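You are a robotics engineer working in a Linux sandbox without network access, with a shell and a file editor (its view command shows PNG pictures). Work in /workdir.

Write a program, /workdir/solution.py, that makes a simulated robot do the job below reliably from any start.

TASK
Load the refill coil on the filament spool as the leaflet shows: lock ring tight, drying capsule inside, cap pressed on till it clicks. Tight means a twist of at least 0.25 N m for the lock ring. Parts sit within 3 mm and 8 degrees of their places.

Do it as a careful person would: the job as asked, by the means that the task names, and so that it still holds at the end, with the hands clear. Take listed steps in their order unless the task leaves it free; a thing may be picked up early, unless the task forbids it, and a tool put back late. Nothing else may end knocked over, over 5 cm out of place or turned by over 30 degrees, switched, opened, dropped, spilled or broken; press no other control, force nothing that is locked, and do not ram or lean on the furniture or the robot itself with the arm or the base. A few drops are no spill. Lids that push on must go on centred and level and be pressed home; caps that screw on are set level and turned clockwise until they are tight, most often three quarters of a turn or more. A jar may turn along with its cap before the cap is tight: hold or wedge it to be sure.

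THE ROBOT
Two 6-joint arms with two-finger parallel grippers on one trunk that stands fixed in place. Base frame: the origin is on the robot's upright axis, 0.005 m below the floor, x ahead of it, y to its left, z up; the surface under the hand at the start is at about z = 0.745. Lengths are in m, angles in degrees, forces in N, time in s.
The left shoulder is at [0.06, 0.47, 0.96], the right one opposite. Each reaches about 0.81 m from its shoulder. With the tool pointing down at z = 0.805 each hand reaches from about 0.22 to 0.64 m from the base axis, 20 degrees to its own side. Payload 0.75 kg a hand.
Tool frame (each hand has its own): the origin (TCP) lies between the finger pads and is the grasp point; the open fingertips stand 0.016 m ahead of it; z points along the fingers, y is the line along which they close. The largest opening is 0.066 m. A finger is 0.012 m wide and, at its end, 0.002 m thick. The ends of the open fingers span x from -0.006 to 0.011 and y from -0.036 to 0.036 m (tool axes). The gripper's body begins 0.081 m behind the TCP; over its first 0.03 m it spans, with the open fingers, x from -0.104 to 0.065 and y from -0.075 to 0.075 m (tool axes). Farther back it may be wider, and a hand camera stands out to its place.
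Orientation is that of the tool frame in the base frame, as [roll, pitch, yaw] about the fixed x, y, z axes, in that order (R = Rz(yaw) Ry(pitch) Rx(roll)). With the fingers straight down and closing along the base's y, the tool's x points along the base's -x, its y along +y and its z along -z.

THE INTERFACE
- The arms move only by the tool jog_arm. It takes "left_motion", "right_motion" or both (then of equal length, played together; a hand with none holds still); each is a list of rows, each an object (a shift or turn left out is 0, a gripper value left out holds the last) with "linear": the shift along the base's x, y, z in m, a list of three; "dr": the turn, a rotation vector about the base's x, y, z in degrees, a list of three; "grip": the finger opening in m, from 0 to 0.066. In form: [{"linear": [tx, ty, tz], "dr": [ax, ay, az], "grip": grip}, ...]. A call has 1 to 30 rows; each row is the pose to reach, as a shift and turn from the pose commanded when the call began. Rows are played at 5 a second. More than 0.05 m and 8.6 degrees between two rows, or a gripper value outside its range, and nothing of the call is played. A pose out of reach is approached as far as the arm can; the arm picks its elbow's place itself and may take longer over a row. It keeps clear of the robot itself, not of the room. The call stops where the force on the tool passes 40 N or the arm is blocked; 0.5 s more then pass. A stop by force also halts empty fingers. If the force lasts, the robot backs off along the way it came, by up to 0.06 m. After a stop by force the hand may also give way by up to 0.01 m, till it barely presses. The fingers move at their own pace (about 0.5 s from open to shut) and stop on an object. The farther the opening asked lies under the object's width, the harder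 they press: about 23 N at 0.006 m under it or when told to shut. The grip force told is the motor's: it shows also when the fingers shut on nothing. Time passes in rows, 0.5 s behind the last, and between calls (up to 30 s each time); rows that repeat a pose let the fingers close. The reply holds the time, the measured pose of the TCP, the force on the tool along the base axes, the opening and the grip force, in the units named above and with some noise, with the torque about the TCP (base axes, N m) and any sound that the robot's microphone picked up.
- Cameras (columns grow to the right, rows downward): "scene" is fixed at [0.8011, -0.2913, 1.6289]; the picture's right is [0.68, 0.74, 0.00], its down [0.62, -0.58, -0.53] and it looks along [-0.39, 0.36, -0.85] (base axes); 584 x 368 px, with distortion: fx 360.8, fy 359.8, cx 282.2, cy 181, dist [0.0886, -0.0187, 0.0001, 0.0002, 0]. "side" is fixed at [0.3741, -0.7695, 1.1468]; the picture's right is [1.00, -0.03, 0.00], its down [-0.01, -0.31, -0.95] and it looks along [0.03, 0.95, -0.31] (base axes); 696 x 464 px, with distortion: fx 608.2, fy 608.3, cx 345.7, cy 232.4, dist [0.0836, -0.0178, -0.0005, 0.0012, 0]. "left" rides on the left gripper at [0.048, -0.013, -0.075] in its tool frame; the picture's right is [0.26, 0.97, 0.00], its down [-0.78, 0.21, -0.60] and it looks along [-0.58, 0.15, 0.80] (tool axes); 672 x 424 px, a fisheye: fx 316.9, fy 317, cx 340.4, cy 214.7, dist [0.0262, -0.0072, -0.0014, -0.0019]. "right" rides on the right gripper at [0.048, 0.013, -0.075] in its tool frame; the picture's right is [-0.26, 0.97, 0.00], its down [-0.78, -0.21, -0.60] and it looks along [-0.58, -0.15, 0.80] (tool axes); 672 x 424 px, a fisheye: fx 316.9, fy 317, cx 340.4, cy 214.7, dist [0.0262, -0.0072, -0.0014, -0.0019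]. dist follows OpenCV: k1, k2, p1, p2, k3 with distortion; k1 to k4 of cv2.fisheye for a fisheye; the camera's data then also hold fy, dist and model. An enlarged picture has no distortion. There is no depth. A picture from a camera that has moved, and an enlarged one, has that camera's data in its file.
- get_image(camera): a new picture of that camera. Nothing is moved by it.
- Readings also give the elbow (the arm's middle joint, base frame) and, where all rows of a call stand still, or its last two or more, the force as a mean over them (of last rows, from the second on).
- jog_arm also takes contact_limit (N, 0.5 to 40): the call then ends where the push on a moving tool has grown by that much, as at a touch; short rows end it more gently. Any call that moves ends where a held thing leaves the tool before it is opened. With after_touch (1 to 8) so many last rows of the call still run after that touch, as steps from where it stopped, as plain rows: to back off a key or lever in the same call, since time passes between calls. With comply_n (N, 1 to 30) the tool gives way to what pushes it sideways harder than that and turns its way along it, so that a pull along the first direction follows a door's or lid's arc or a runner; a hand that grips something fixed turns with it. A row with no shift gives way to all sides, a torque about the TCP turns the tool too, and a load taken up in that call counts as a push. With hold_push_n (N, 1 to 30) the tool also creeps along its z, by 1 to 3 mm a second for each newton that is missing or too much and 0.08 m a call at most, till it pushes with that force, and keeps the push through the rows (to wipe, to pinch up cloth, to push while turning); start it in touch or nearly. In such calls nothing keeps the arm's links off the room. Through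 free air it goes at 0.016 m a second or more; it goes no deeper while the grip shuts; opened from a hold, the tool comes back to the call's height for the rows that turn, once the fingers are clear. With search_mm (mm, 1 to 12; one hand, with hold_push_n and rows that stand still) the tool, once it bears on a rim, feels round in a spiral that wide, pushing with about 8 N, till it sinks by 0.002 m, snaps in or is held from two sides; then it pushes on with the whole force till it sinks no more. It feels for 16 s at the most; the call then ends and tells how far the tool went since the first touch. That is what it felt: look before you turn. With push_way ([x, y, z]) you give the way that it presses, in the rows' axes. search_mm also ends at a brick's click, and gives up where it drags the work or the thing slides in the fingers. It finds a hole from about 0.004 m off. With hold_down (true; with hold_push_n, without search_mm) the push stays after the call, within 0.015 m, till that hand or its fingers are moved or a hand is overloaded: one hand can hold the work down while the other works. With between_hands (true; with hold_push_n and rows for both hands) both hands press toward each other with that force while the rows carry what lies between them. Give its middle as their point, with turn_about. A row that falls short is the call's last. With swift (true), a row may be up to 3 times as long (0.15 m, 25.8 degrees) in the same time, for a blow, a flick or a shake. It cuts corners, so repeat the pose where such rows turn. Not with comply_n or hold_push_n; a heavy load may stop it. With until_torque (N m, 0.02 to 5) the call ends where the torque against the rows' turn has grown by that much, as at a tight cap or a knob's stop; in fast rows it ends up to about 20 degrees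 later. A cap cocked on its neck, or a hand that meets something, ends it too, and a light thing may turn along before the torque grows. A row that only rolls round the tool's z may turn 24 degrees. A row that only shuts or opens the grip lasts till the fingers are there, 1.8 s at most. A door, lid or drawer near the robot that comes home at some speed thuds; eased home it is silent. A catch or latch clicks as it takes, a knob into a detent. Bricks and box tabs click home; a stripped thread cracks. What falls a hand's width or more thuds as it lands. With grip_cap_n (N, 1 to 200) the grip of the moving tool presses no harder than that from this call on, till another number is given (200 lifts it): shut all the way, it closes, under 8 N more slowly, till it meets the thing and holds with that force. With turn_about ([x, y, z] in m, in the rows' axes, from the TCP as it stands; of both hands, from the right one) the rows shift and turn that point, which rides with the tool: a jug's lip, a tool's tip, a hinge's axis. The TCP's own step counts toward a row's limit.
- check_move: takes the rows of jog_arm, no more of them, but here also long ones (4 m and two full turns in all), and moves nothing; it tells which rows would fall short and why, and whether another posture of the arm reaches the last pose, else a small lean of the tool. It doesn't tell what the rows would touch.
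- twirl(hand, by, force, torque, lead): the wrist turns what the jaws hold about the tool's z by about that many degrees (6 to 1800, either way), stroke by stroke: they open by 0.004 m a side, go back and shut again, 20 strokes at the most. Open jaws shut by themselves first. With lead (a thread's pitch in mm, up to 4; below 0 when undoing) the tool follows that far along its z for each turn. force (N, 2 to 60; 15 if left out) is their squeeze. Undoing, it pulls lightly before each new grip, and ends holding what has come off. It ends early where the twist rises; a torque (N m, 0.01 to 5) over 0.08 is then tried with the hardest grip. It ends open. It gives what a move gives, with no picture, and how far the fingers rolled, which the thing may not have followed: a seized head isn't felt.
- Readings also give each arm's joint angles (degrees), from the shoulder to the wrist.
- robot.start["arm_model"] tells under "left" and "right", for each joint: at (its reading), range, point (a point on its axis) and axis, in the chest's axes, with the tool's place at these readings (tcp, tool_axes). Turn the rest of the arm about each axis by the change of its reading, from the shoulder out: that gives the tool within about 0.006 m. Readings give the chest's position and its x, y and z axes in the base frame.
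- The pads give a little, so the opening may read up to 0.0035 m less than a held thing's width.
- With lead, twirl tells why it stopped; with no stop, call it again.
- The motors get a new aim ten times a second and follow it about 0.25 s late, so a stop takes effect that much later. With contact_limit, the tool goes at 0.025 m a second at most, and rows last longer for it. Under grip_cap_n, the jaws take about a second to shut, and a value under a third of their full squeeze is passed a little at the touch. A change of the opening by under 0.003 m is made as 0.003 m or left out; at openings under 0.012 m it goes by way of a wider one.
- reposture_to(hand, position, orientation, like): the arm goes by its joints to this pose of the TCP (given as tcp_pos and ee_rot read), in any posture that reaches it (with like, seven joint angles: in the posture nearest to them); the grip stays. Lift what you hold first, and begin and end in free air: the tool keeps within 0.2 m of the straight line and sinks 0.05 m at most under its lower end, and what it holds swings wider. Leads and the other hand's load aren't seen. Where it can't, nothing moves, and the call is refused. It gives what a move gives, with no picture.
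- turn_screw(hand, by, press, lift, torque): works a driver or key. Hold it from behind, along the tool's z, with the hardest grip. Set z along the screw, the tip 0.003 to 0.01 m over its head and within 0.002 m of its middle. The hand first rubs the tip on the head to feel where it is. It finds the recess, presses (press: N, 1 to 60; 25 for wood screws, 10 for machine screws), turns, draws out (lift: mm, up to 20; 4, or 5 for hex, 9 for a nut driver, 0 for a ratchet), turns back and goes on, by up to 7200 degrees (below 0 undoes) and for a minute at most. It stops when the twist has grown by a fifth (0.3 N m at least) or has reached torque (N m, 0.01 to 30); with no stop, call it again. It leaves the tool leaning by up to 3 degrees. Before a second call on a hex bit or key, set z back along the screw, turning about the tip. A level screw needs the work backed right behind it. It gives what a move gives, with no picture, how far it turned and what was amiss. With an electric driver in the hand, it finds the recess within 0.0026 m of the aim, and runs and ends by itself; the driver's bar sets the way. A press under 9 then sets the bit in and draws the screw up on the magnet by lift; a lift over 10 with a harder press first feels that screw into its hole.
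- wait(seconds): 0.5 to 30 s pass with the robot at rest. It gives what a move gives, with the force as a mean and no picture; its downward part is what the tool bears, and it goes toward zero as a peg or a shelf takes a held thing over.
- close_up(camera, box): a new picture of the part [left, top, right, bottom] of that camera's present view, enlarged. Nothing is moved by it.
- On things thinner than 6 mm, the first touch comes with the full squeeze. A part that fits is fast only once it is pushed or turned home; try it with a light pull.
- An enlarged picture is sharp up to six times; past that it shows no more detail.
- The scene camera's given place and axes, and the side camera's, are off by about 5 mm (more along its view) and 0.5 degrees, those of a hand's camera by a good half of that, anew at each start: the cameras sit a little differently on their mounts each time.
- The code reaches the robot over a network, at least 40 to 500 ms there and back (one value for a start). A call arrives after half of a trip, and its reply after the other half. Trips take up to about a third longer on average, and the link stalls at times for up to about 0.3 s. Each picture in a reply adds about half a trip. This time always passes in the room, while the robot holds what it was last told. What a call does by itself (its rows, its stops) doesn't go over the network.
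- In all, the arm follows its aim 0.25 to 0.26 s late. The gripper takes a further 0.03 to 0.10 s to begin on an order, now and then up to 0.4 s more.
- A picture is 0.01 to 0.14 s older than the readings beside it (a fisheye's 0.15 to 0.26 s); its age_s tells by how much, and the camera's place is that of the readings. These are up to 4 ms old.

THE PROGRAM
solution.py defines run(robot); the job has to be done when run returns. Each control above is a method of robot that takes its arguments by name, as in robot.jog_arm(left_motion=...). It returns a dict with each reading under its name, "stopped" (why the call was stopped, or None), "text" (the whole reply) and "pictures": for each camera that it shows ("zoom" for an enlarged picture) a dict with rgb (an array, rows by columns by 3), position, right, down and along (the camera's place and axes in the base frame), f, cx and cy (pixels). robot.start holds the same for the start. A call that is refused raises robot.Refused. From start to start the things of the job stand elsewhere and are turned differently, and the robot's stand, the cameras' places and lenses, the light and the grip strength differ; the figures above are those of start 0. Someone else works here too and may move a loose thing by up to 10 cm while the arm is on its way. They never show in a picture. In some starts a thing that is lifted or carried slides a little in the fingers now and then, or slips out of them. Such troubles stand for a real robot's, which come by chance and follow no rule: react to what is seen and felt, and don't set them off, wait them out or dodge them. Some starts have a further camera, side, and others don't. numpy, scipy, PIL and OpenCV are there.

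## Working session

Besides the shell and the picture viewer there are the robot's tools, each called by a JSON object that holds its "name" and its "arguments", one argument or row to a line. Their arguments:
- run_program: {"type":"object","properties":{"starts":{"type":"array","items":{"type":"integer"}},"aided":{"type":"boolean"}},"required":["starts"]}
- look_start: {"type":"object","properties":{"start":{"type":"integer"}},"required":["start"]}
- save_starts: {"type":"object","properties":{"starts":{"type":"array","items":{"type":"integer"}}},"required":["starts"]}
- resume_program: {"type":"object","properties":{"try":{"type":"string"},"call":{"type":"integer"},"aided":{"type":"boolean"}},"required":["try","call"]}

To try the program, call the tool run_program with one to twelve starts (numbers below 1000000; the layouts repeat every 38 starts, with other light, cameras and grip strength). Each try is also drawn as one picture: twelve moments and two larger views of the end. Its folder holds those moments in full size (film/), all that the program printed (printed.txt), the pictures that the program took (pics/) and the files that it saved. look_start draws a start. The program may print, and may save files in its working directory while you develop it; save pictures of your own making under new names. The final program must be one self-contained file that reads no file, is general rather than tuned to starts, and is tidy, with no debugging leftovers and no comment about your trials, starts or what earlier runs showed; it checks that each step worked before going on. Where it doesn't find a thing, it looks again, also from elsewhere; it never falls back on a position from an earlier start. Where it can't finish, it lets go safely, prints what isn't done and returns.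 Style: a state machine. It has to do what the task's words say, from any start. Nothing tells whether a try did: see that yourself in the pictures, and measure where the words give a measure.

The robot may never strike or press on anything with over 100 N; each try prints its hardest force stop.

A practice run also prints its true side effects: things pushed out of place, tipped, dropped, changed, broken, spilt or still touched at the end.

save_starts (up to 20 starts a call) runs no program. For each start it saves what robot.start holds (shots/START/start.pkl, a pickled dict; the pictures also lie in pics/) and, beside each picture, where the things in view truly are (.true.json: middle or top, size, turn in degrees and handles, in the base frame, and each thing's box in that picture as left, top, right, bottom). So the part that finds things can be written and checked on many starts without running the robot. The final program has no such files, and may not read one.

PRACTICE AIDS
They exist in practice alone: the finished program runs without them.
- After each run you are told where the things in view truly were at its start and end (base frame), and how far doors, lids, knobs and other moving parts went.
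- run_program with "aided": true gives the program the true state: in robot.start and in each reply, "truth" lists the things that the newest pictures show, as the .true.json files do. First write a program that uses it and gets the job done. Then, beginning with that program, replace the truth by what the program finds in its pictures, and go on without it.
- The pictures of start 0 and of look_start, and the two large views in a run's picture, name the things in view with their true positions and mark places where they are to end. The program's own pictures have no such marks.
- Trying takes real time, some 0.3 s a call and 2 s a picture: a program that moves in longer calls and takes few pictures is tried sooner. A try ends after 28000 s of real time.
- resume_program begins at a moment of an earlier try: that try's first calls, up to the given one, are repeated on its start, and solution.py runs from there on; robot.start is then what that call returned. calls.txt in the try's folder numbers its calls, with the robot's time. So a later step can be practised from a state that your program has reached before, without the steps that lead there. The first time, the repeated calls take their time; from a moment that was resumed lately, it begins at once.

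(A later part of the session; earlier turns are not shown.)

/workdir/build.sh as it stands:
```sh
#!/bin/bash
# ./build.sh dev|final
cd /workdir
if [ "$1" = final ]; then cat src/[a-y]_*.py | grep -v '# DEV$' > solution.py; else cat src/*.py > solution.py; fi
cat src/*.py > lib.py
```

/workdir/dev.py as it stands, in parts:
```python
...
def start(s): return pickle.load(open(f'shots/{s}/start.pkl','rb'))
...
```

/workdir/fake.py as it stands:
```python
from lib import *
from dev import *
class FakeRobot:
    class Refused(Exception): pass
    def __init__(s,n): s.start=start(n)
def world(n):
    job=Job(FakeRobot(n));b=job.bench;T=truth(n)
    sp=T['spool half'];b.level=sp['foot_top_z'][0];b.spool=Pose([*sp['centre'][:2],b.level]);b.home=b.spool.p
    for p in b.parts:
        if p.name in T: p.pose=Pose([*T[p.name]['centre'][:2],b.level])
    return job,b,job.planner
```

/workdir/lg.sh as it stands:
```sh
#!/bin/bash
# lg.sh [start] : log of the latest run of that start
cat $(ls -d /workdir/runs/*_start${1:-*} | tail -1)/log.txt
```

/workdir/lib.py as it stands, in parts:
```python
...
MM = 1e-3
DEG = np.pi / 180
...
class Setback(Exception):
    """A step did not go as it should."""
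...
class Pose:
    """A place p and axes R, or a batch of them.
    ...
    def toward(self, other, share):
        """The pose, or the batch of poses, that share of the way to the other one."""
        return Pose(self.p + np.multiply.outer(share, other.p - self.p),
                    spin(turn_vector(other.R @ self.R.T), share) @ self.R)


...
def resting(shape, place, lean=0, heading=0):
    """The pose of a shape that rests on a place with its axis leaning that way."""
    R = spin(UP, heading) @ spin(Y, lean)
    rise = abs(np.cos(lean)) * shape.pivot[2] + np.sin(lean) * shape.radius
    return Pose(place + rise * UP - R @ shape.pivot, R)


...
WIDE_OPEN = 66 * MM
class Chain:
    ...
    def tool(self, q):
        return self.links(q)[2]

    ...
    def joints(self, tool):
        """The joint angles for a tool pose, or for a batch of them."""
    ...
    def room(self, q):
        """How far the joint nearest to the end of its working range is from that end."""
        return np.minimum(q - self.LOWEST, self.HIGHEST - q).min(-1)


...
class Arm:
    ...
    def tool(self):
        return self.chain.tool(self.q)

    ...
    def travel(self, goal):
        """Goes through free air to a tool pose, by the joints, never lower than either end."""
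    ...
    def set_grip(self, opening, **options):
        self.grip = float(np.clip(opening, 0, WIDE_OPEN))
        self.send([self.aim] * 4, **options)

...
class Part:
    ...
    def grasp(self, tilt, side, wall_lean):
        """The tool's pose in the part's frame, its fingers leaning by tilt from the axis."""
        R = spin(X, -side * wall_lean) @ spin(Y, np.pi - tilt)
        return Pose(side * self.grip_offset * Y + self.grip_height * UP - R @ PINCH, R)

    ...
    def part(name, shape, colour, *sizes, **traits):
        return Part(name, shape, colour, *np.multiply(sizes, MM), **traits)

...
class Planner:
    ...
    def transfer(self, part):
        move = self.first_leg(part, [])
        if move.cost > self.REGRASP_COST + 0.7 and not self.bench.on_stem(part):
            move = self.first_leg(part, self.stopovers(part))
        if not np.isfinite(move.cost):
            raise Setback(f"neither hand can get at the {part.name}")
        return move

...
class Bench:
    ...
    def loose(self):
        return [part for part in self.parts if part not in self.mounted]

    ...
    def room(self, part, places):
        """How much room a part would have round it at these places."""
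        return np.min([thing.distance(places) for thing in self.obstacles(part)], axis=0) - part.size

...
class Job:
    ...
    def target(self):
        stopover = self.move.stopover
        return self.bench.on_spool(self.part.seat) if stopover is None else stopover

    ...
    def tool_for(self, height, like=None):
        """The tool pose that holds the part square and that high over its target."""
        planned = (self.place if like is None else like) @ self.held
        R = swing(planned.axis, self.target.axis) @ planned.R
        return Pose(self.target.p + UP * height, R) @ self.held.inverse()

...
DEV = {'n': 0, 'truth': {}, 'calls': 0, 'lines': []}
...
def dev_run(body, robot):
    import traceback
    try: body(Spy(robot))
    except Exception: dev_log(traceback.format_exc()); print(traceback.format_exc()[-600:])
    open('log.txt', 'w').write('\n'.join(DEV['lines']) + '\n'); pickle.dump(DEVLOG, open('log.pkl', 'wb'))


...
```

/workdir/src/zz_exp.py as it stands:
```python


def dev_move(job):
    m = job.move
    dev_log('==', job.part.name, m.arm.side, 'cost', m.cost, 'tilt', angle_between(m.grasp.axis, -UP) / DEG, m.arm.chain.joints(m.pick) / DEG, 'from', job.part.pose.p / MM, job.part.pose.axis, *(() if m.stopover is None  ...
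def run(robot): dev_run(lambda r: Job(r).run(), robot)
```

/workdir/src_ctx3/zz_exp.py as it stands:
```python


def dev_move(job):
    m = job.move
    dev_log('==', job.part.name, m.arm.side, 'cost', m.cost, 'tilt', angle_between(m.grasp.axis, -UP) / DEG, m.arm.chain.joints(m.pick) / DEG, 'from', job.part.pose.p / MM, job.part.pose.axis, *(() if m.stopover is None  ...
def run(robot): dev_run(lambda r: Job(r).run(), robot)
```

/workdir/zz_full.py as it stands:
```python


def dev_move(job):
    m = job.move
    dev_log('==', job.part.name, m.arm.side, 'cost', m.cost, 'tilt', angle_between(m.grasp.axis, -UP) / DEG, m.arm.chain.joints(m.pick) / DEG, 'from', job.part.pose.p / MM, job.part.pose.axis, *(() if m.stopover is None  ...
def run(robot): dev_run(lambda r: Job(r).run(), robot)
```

View /workdir/tmp/m1.png

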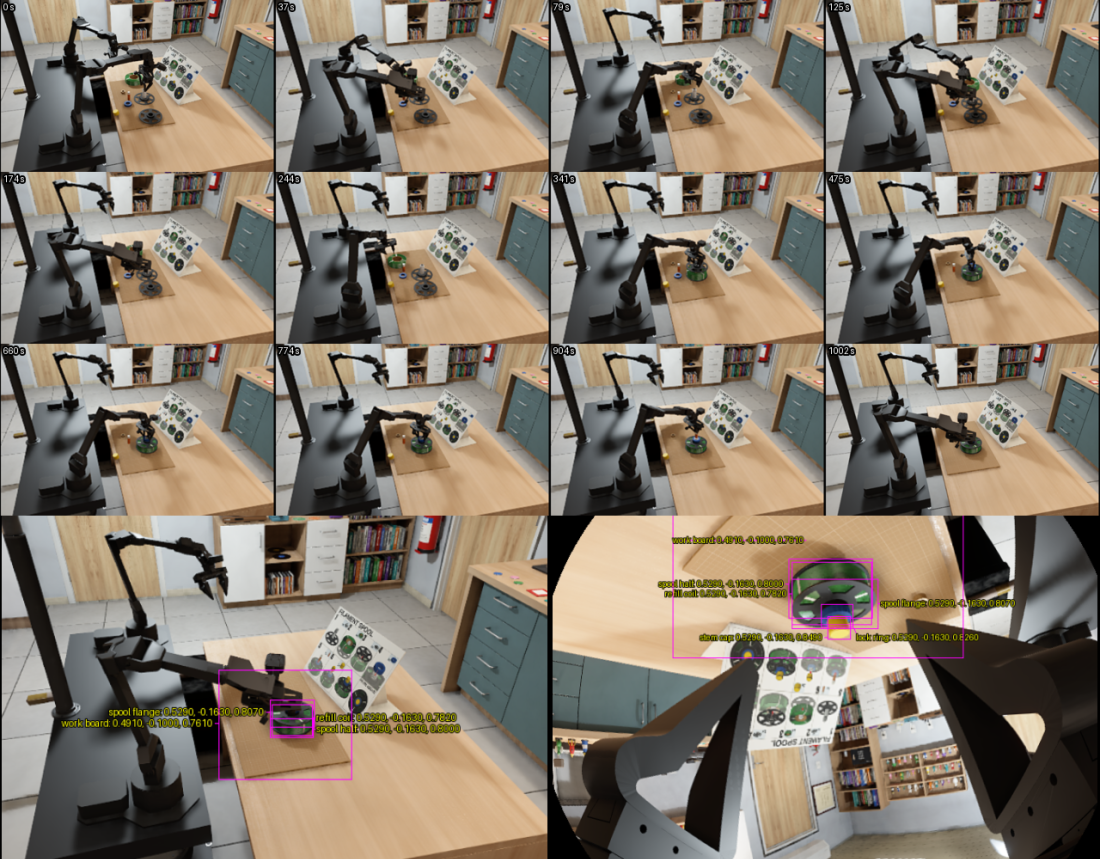

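```bash
cd /workdir && cat > t_plan4.py <<'E'
from fake import *
import time,sys
rng=np.random.default_rng(int(sys.argv[1]) if len(sys.argv)>1 else 0);res={}
for n in range(0,28,2):
  for k,lean in ((3,90),(4,90),(4,180)):
    job,b,pl=world(n);b.mounted=b.parts[:k];part=b.parts[k]
    while True:
        p=b.spool.p+np.array([rng.uniform(-.2,.1),rng.uniform(-.2,.2),0])
        if b.room(part,p)>0.003: break
    h=rng.uniform(-180,180);part.pose=resting(part.shape,p,lean*DEG,h*DEG);t=time.time()
    try:
        m=pl.transfer(part);z=m.grasp.axis
        s='%s%s%.1f/t%d'%(m.arm.side[0],'*' if m.stopover else '',m.cost,round(np.arctan2(z[0],-z[2])/DEG))
    except Setback: s='NONE(%d %s h%d room %.0f)'%(n,p[:2],h,b.room(part,p)/MM)
    res.setdefault((part.name,lean),[]).append(s+('(%.0fs)'%(time.time()-t) if time.time()-t>3 else ''))
for k,v in res.items(): print(k,*v)
E
python3 t_plan4.py; cat > zz_drop.py <<'E'

class DropJob(Job):
    def __init__(s, robot):
        super().__init__(robot)
        s.rng = np.random.default_rng(int(abs(robot.start['pictures']['scene']['position'][0]) * 1e4))
        s.dropped = set()
    def next_part(s):
        ring = s.bench.parts[2] if s.bench.parts[2].name == 'lock ring' else None
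        if ring: s.bench.parts.remove(ring); s.bench.parts.append(ring)
        if s.bench.loose[0].name == 'lock ring': return s.finish
        return super().next_part()
    def hover(s):
        if s.part.small and s.part.name not in s.dropped:
            s.dropped.add(s.part.name); arm = s.arm
            goal = s.tool_for(s.bench.carry_level - s.target.p[2])
            mid = arm.tool.toward(goal, s.rng.uniform(0, .8))
            if 'stem' in s.part.name:
                q = arm.chain.joints(mid); q[4] += s.rng.uniform(10, 70) * DEG; mid = Pose(mid.p, arm.chain.tool(q).R)
                if arm.chain.room(arm.chain.joints(mid)) < 0: mid = Pose(mid.p, arm.tool.R)
            arm.travel(mid); arm.set_grip(WIDE_OPEN); s.robot.wait(seconds=3); s.robot.get_image(camera='scene')
            t = DEV['truth'].get(s.part.name)
            raise Setback('test drop: %s %s' % (t['centre'], t['tilt']))
        super().hover()
def run(robot): dev_run(lambda r: DropJob(r).run(), robot)
E
cat zz_full.py zz_drop.py > src/zz_exp.py; ./build.sh dev
```

```text
('drying capsule', 90) l3.1/t80(3s) r2.7/t55 l3.1/t55(3s) r2.9/t70 l*6.4/t130 r4.8/t55 l*8.4/t115 l2.8/t-60 r*6.0/t110 r3.4/t80 r1.5/t55 l*4.6/t105(4s) r2.8/t55 l3.3/t-65
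('stem cap', 90) l2.6/t50(4s) l2.4/t55(3s) l*12.0/t115(3s) r3.4/t70(3s) r1.8/t50 r3.6/t75(3s) r*5.2/t115 l2.2/t55 r2.8/t70(3s) r2.5/t65(3s) r1.5/t50 r1.9/t55 r2.1/t65 l1.7/t55
('stem cap', 180) r*5.6/t145(4s) r*5.6/t145(3s) l*5.6/t145(3s) r*5.6/t145(3s) l*6.2/t145 l*5.8/t145(3s) l*5.9/t145 l*5.9/t145 r*5.7/t145(3s) r*5.8/t145(3s) r*5.7/t145(3s) r*5.7/t145(4s) l*7.4/t-130 r*5.9/t145(3s)
```

{"name": "run_program", "arguments": {
  "starts": [19,20,21,25,26,27],
  "aided": true
}}

```text
start 19: the program ran to its end; ended at 485 s after 277 calls; force stops 0; side effects: none; picture: runs/022_start19/film.png
truly, at the start (base frame, m): refill coil middle [0.53, 0.328, 0.763], turned 157.0 degrees; spool flange middle [0.5, -0.097, 0.754], turned -89.0 degrees; drying capsule middle [0.371, 0.183, 0.776], turned 116.0 degrees; lock ring middle [0.355, 0.108, 0.749], turned 31.0 degrees; stem cap middle [0.318, 0.0, 0.756], turned 48.0 degrees; work board middle [0.451, 0.097, 0.745], turned -89.0 degrees; spool half middle [0.496, 0.098, 0.784], turned -89.0 degrees; spool leaflet middle [0.762, 0.009, 0.867], turned -87.0 degrees
truly, at the end (base frame, m): refill coil middle [0.495, 0.1, 0.767], turned 128.0 degrees; spool flange middle [0.496, 0.1, 0.791], turned -24.0 degrees; drying capsule middle [0.495, 0.099, 0.806], turned 159.0 degrees; lock ring middle [0.356, 0.108, 0.749], turned 31.0 degrees; stem cap middle [0.495, 0.1, 0.833], turned 69.0 degrees; spool half middle [0.495, 0.1, 0.784], turned -88.0 degrees; work board middle [0.451, 0.097, 0.745], turned -89.0 degrees
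carry: test drop: [0.375, 0.18, 0.776] 0
carry: test drop: [0.365, 0.026, 0.756] 0
The spool is loaded.

start 20: the program ran to its end; ended at 815 s after 470 calls; force stops 0; side effects: none; picture: runs/022_start20/film.png
truly, at the start (base frame, m): refill coil middle [0.549, 0.203, 0.771], turned 45.0 degrees; spool flange middle [0.35, -0.241, 0.762], turned -105.0 degrees; drying capsule middle [0.409, 0.08, 0.784], turned -55.0 degrees; lock ring middle [0.372, -0.07, 0.757], turned -124.0 degrees; stem cap middle [0.382, 0.171, 0.764], turned 65.0 degrees; work board middle [0.465, -0.03, 0.753], turned -96.0 degrees; spool half middle [0.509, -0.035, 0.793], turned -96.0 degrees
truly, at the end (base frame, m): refill coil middle [0.509, -0.035, 0.775], turned 56.0 degrees; spool flange middle [0.509, -0.034, 0.799], turned -135.0 degrees; drying capsule middle [0.509, -0.035, 0.814], turned -94.0 degrees; lock ring middle [0.372, -0.07, 0.757], turned -124.0 degrees; stem cap middle [0.509, -0.035, 0.841], turned -75.0 degrees
plan: neither hand can get at the refill coil
plan: neither hand can get at the refill coil
plan: neither hand can get at the refill coil
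plan: neither hand can get at the refill coil
plan: neither hand can get at the spool flange
carry: test drop: [0.411, 0.118, 0.76] 90
grip: the drying capsule is not where it was
approach: the drying capsule is not where it was
carry: test drop: [0.399, 0.16, 0.769] 90
plan: neither hand can get at the stem cap
plan: neither hand can get at the stem cap
The spool is loaded.

start 21: the program ran to its end; ended at 823 s after 453 calls; force stops 0; side effects: none; picture: runs/022_start21/film.png
truly, at the start (base frame, m): refill coil middle [0.436, 0.321, 0.762], turned -99.0 degrees; spool flange middle [0.482, -0.151, 0.753], turned -87.0 degrees; drying capsule middle [0.325, 0.077, 0.775], turned 96.0 degrees; lock ring middle [0.334, -0.012, 0.748], turned -23.0 degrees; stem cap middle [0.312, 0.19, 0.755], turned 68.0 degrees; spool half middle [0.47, 0.043, 0.784], turned -87.0 degrees; work board middle [0.425, 0.041, 0.744], turned -87.0 degrees
truly, at the end (base frame, m): refill coil middle [0.47, 0.044, 0.766], turned -123.0 degrees; spool flange middle [0.47, 0.045, 0.79], turned -86.0 degrees; drying capsule middle [0.371, 0.02, 0.75], turned 178.0 degrees; lock ring middle [0.334, -0.012, 0.748], turned -23.0 degrees; stem cap middle [0.312, 0.19, 0.755], turned 68.0 degrees
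plan: neither hand can get at the refill coil
approach: the refill coil is not where it was
approach: the refill coil is not where it was
carry: test drop: [0.371, 0.02, 0.75] 90
plan: neither hand can get at the drying capsule
plan: neither hand can get at the drying capsule
plan: neither hand can get at the drying capsule
plan: neither hand can get at the drying capsule
plan: neither hand can get at the drying capsule
plan: neither hand can get at the drying capsule
plan: neither hand can get at the drying capsule
plan: neither hand can get at the drying capsule
Not done: drying capsule, stem cap, lock ring

start 25: the program ran to its end; ended at 541 s after 283 calls; force stops 0; side effects: none; picture: runs/022_start25/film.png
truly, at the start (base frame, m): refill coil middle [0.429, 0.282, 0.772], turned 179.0 degrees; spool flange middle [0.463, -0.144, 0.763], turned 86.0 degrees; drying capsule middle [0.384, 0.135, 0.785], turned -86.0 degrees; lock ring middle [0.394, 0.075, 0.758], turned 12.0 degrees; stem cap middle [0.326, -0.064, 0.765], turned 104.0 degrees; work board middle [0.477, 0.062, 0.754], turned -86.0 degrees; spool half middle [0.522, 0.065, 0.793], turned -86.0 degrees
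truly, at the end (base frame, m): refill coil middle [0.521, 0.066, 0.776], turned 170.0 degrees; spool flange middle [0.521, 0.066, 0.8], turned 27.0 degrees; drying capsule middle [0.521, 0.065, 0.815], turned -95.0 degrees; lock ring middle [0.394, 0.074, 0.758], turned 12.0 degrees; stem cap middle [0.521, 0.065, 0.842], turned -125.0 degrees
carry: test drop: [0.492, 0.084, 0.834] 0
carry: test drop: [0.444, 0.01, 0.769] 90
The spool is loaded.

start 26: the program ran to its end; ended at 477 s after 299 calls; force stops 0; side effects: none; picture: runs/022_start26/film.png
truly, at the start (base frame, m): refill coil middle [0.463, 0.39, 0.758], turned 104.0 degrees; spool flange middle [0.471, -0.075, 0.75], turned -8.0 degrees; drying capsule middle [0.352, 0.191, 0.772], turned -56.0 degrees; lock ring middle [0.35, 0.097, 0.745], turned -87.0 degrees; stem cap middle [0.338, -0.058, 0.751], turned 83.0 degrees; spool half middle [0.49, 0.114, 0.78], turned -87.0 degrees; work board middle [0.445, 0.112, 0.741], turned -87.0 degrees
truly, at the end (base frame, m): refill coil middle [0.489, 0.114, 0.762], turned 74.0 degrees; spool flange middle [0.49, 0.114, 0.787], turned 32.0 degrees; drying capsule middle [0.489, 0.114, 0.802], turned -65.0 degrees; lock ring middle [0.351, 0.097, 0.745], turned -87.0 degrees; stem cap middle [0.489, 0.115, 0.829], turned 162.0 degrees; spool half middle [0.489, 0.115, 0.78], turned -87.0 degrees; work board middle [0.445, 0.112, 0.741], turned -87.0 degrees
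carry: test drop: [0.436, 0.145, 0.821] 1
inspect: the drying capsule is not seated
carry: test drop: [0.42, 0.038, 0.751] 0
The spool is loaded.

start 27: the program ran to its end; ended at 588 s after 281 calls; force stops 0; side effects: none; picture: runs/022_start27/film.png
truly, at the start (base frame, m): refill coil middle [0.482, 0.3, 0.773], turned 52.0 degrees; spool flange middle [0.478, -0.175, 0.764], turned -7.0 degrees; drying capsule middle [0.425, 0.152, 0.786], turned 1.0 degrees; lock ring middle [0.39, -0.01, 0.759], turned 45.0 degrees; stem cap middle [0.345, -0.086, 0.766], turned 132.0 degrees; work board middle [0.483, 0.029, 0.755], turned -92.0 degrees; spool half middle [0.528, 0.027, 0.795], turned -92.0 degrees
truly, at the end (base frame, m): refill coil middle [0.528, 0.026, 0.777], turned 42.0 degrees; spool flange middle [0.528, 0.027, 0.801], turned -26.0 degrees; drying capsule middle [0.527, 0.027, 0.816], turned -121.0 degrees; lock ring middle [0.39, -0.01, 0.759], turned 45.0 degrees; stem cap middle [0.528, 0.027, 0.843], turned 175.0 degrees
carry: test drop: [0.48, 0.164, 0.762] 90
carry: test drop: [0.383, -0.062, 0.766] 0
The spool is loaded.
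```

```bash
cd /workdir && for s in 20 21; do ./lg.sh $s | grep calib | tail -1 | cut -c1-170; ./lg.sh $s | awk '/calib \[/{c++} c>=10' | grep -v "search lock\|search stem\|search dry" | head -30 | cut -c1-150; done
```

```text
 50 calib [508.36 -43.08 751.01] [array([ 0.72, -0.04, -0.48, -4.35, -0.86, -0.58]), array([-1.14, -0.09,  0.13,  0.23,  2.41,  1.05])] 0.543 1.482
 50 calib [508.36 -43.08 751.01] [array([ 0.72, -0.04, -0.48, -4.35, -0.86, -0.58]), array([-1.14, -0.09,  0.13,  0.23,  2.41,  1.05])] 0.543 1.482
 53   f024 stack sup 0.84 n 665 err 0.94/0.12 p [-5.01  6.21  4.41] lean [ 0.25 -0.06] T [0.509, -0.035, 0.793] 0 -96.0
 53   stem support 0.801 121
 54   f025 stack sup 0.76 n 760 err 0.43/0.06 p [0.39 2.24 4.05] lean [-0.06  0.03] T [0.509, -0.035, 0.793] 0 -96.0
 54   stem support 0.9 215
 55   f026 stack sup 0.83 n 866 err 0.31/0.06 p [-1.27 -3.3   1.9 ] lean [-0.    0.04] T [0.509, -0.035, 0.793] 0 -96.0
 55   stem support 0.907 223
 55 ## next_part
 55 ## locate
 56   f027 stack sup 0.84 n 955 err 0.07/0.04 p [-0.02 -0.13 -0.01] lean [-0.01  0.04] T [0.509, -0.035, 0.793] 0 -96.0
 56   stem support 0.903 260
 62   f028 search refill coil sup 0.90 n 387 err 1.55/0.18 p [546.9  197.7  748.53] lean [ 0.36 -0.11] T [0.549, 0.203, 0.771] 0 45.0
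 62   f029 search refill coil sup 0.90 n 502 err 0.40/0.11 p [550.78 192.14 750.53] lean [-0.02  0.08] T [0.549, 0.203, 0.771] 0 45.0
 62   f030 search refill coil sup 0.94 n 458 err 1.04/0.10 p [552.67 195.45 750.51] lean [-0.18  0.09] T [0.549, 0.203, 0.771] 0 45.0
 65   f031 search spool flange sup 0.55 n 308 err 2.19/0.32 p [503.48 -70.91 779.5 ] lean [4.95 0.37] T [0.35, -0.241, 0.762] 0 -105.0
 65   f032 search spool flange sup 0.29 n 205 err 1.88/0.22 p [497.08 -11.5  772.43] lean [-1.24  7.12] T [0.35, -0.241, 0.762] 0 -105.0
 65   f033 search spool flange sup 0.33 n 242 err 1.27/0.21 p [491.75 -69.45 772.86] lean [ 2.86 -7.3 ] T [0.35, -0.241, 0.762] 0 -105.0
 73 ## plan
 73 #### SETBACK neither hand can get at the refill coil
 73 ## recover
 75 ## locate
 76   f042 stack sup 0.83 n 900 err 0.07/0.05 p [ 0.08 -0.08 -0.01] lean [-0.    0.11] T [0.509, -0.035, 0.793] 0 -96.0
 76   stem support 0.907 223
 81   f043 search refill coil sup 0.19 n 80 err 4.39/0.66 p [517.26  97.57 750.52] lean [3.43 1.63] T [0.549, 0.203, 0.771] 0 45.0
 81   f044 search refill coil sup 0.22 n 121 err 2.48/0.25 p [519.09 113.64 748.34] lean [ -0.56 -16.92] T [0.549, 0.203, 0.771] 0 45.0
 84   f045 search refill coil sup 0.15 n 55 err 3.95/0.53 p [ 747.54 -140.94  746.41] lean [ 8.66 14.84] T [0.549, 0.203, 0.771] 0 45.0
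 84   f046 search refill coil sup 0.19 n 117 err 2.37/0.19 p [ 750.01 -103.77  746.16] lean [13.41 -3.81] T [0.549, 0.203, 0.771] 0 45.0
 84   f047 search refill coil sup 0.40 n 168 err 1.30/0.22 p [ 745.18 -109.11  750.08] lean [-0.19  5.17] T [0.549, 0.203, 0.771] 0 45.0
 86   f048 search refill coil sup 0.14 n 59 err 4.72/0.72 p [484.65 279.27 757.49] lean [13.2   5.23] T [0.549, 0.203, 0.771] 0 45.0
 86   f049 search refill coil sup 0.13 n 70 err 2.00/0.32 p [493.78 260.76 757.22] lean [ 8.86 -0.2 ] T [0.549, 0.203, 0.771] 0 45.0
 51 calib [467.34  40.37 742.55] [array([-1.27, -0.19,  0.03,  1.06, -1.6 ,  0.22]), array([ 1.31,  0.07, -0.21, -3.61,  0.71, -0.09])] 0.623 1.703
 51 calib [467.34  40.37 742.55] [array([-1.27, -0.19,  0.03,  1.06, -1.6 ,  0.22]), array([ 1.31,  0.07, -0.21, -3.61,  0.71, -0.09])] 0.623 1.703
 54   f025 stack sup 0.59 n 480 err 1.44/0.14 p [-5.39  7.79  3.91] lean [ 0.02 -0.23] T [0.47, 0.043, 0.784] 0 -87.0
 54   stem support 0.776 121
 55   f026 stack sup 0.84 n 826 err 0.33/0.06 p [ 0.28 -1.13  3.93] lean [0.04 0.37] T [0.47, 0.043, 0.784] 0 -87.0
 55   stem support 0.889 200
 56   f027 stack sup 0.84 n 740 err 0.44/0.07 p [-0.32 -0.11  6.21] lean [ 0.08 -0.54] T [0.47, 0.043, 0.784] 0 -87.0
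 56   stem support 0.875 126
 56 ## next_part
 56 ## locate
 57   f028 stack sup 0.84 n 817 err 0.08/0.05 p [0.01 0.22 0.01] lean [ 0.08 -0.61] T [0.47, 0.043, 0.784] 0 -87.0
 57   stem support 0.884 152
 61   f029 search refill coil sup 0.14 n 55 err 3.27/1.68 p [437.47 310.65 743.68] lean [-10.   20.7] T [0.436, 0.321, 0.762] 0 -99.0
 64   f030 search refill coil sup 0.20 n 86 err 5.15/0.60 p [706.79 -73.16 736.6 ] lean [9.4  7.09] T [0.436, 0.321, 0.762] 0 -99.0
 64   f031 search refill coil sup 0.29 n 175 err 2.99/0.16 p [699.42 -75.86 733.55] lean [16.2  -9.65] T [0.436, 0.321, 0.762] 0 -99.0
 64   f032 search refill coil sup 0.16 n 28 err 3.33/1.13 p [717.86 -85.4  747.97] lean [16.15 18.32] T [0.436, 0.321, 0.762] 0 -99.0
 67   f033 search spool flange sup 0.72 n 462 err 1.90/0.15 p [ 477.63 -153.2   741.72] lean [ 0.1  -0.22] T [0.482, -0.151, 0.753] 0 -87.0
 67   f034 search spool flange sup 0.69 n 235 err 2.78/0.21 p [ 475.35 -152.59  743.68] lean [-0.29  0.4 ] T [0.482, -0.151, 0.753] 0 -87.0
 67   f035 search spool flange sup 0.70 n 522 err 0.55/0.10 p [ 479.14 -152.49  740.01] lean [ 0.06 -0.69] T [0.482, -0.151, 0.753] 0 -87.0
 78   f045 search refill coil sup 0.16 n 68 err 5.56/0.57 p [ 798.9  -118.41  740.37] lean [5.58 2.43] T [0.436, 0.321, 0.762] 0 -99.0
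 79   f046 search refill coil sup 0.21 n 84 err 6.05/0.35 p [ 842.95 -210.95  748.05] lean [ 15.65 -18.26] T [0.436, 0.321, 0.762] 0 -99.0
 80   f047 search refill coil sup 0.19 n 82 err 4.86/0.52 p [713.03 -74.48 738.29] lean [5.74 1.7 ] T [0.436, 0.321, 0.762] 0 -99.0
 81   f048 search refill coil sup 0.13 n 58 err 4.17/1.49 p [618.98 -96.18 743.85] lean [-7.59 28.73] T [0.436, 0.321, 0.762] 0 -99.0
 83   f049 search refill coil sup 0.26 n 95 err 3.13/0.18 p [697.94 -73.77 733.06] lean [ 18.5  -13.37] T [0.436, 0.321, 0.762] 0 -99.0
 84   f050 search refill coil sup 0.08 n 39 err 1.63/0.65 p [549.46 284.55 744.15] lean [-9.32  1.01] T [0.436, 0.321, 0.762] 0 -99.0
 85   f051 search refill coil sup 0.08 n 27 err 4.56/0.30 p [ 610.88 -114.38  741.05] lean [ 11.87 -17.86] T [0.436, 0.321, 0.762] 0 -99.0
 87   f052 search refill coil sup 0.84 n 501 err 3.07/0.09 p [594.05 -49.83 743.14] lean [41.57 -2.66] T [0.436, 0.321, 0.762] 0 -99.0
 87 ## plan
 87 #### SETBACK neither hand can get at the refill coil
 87 ## recover
 89 ## locate
```

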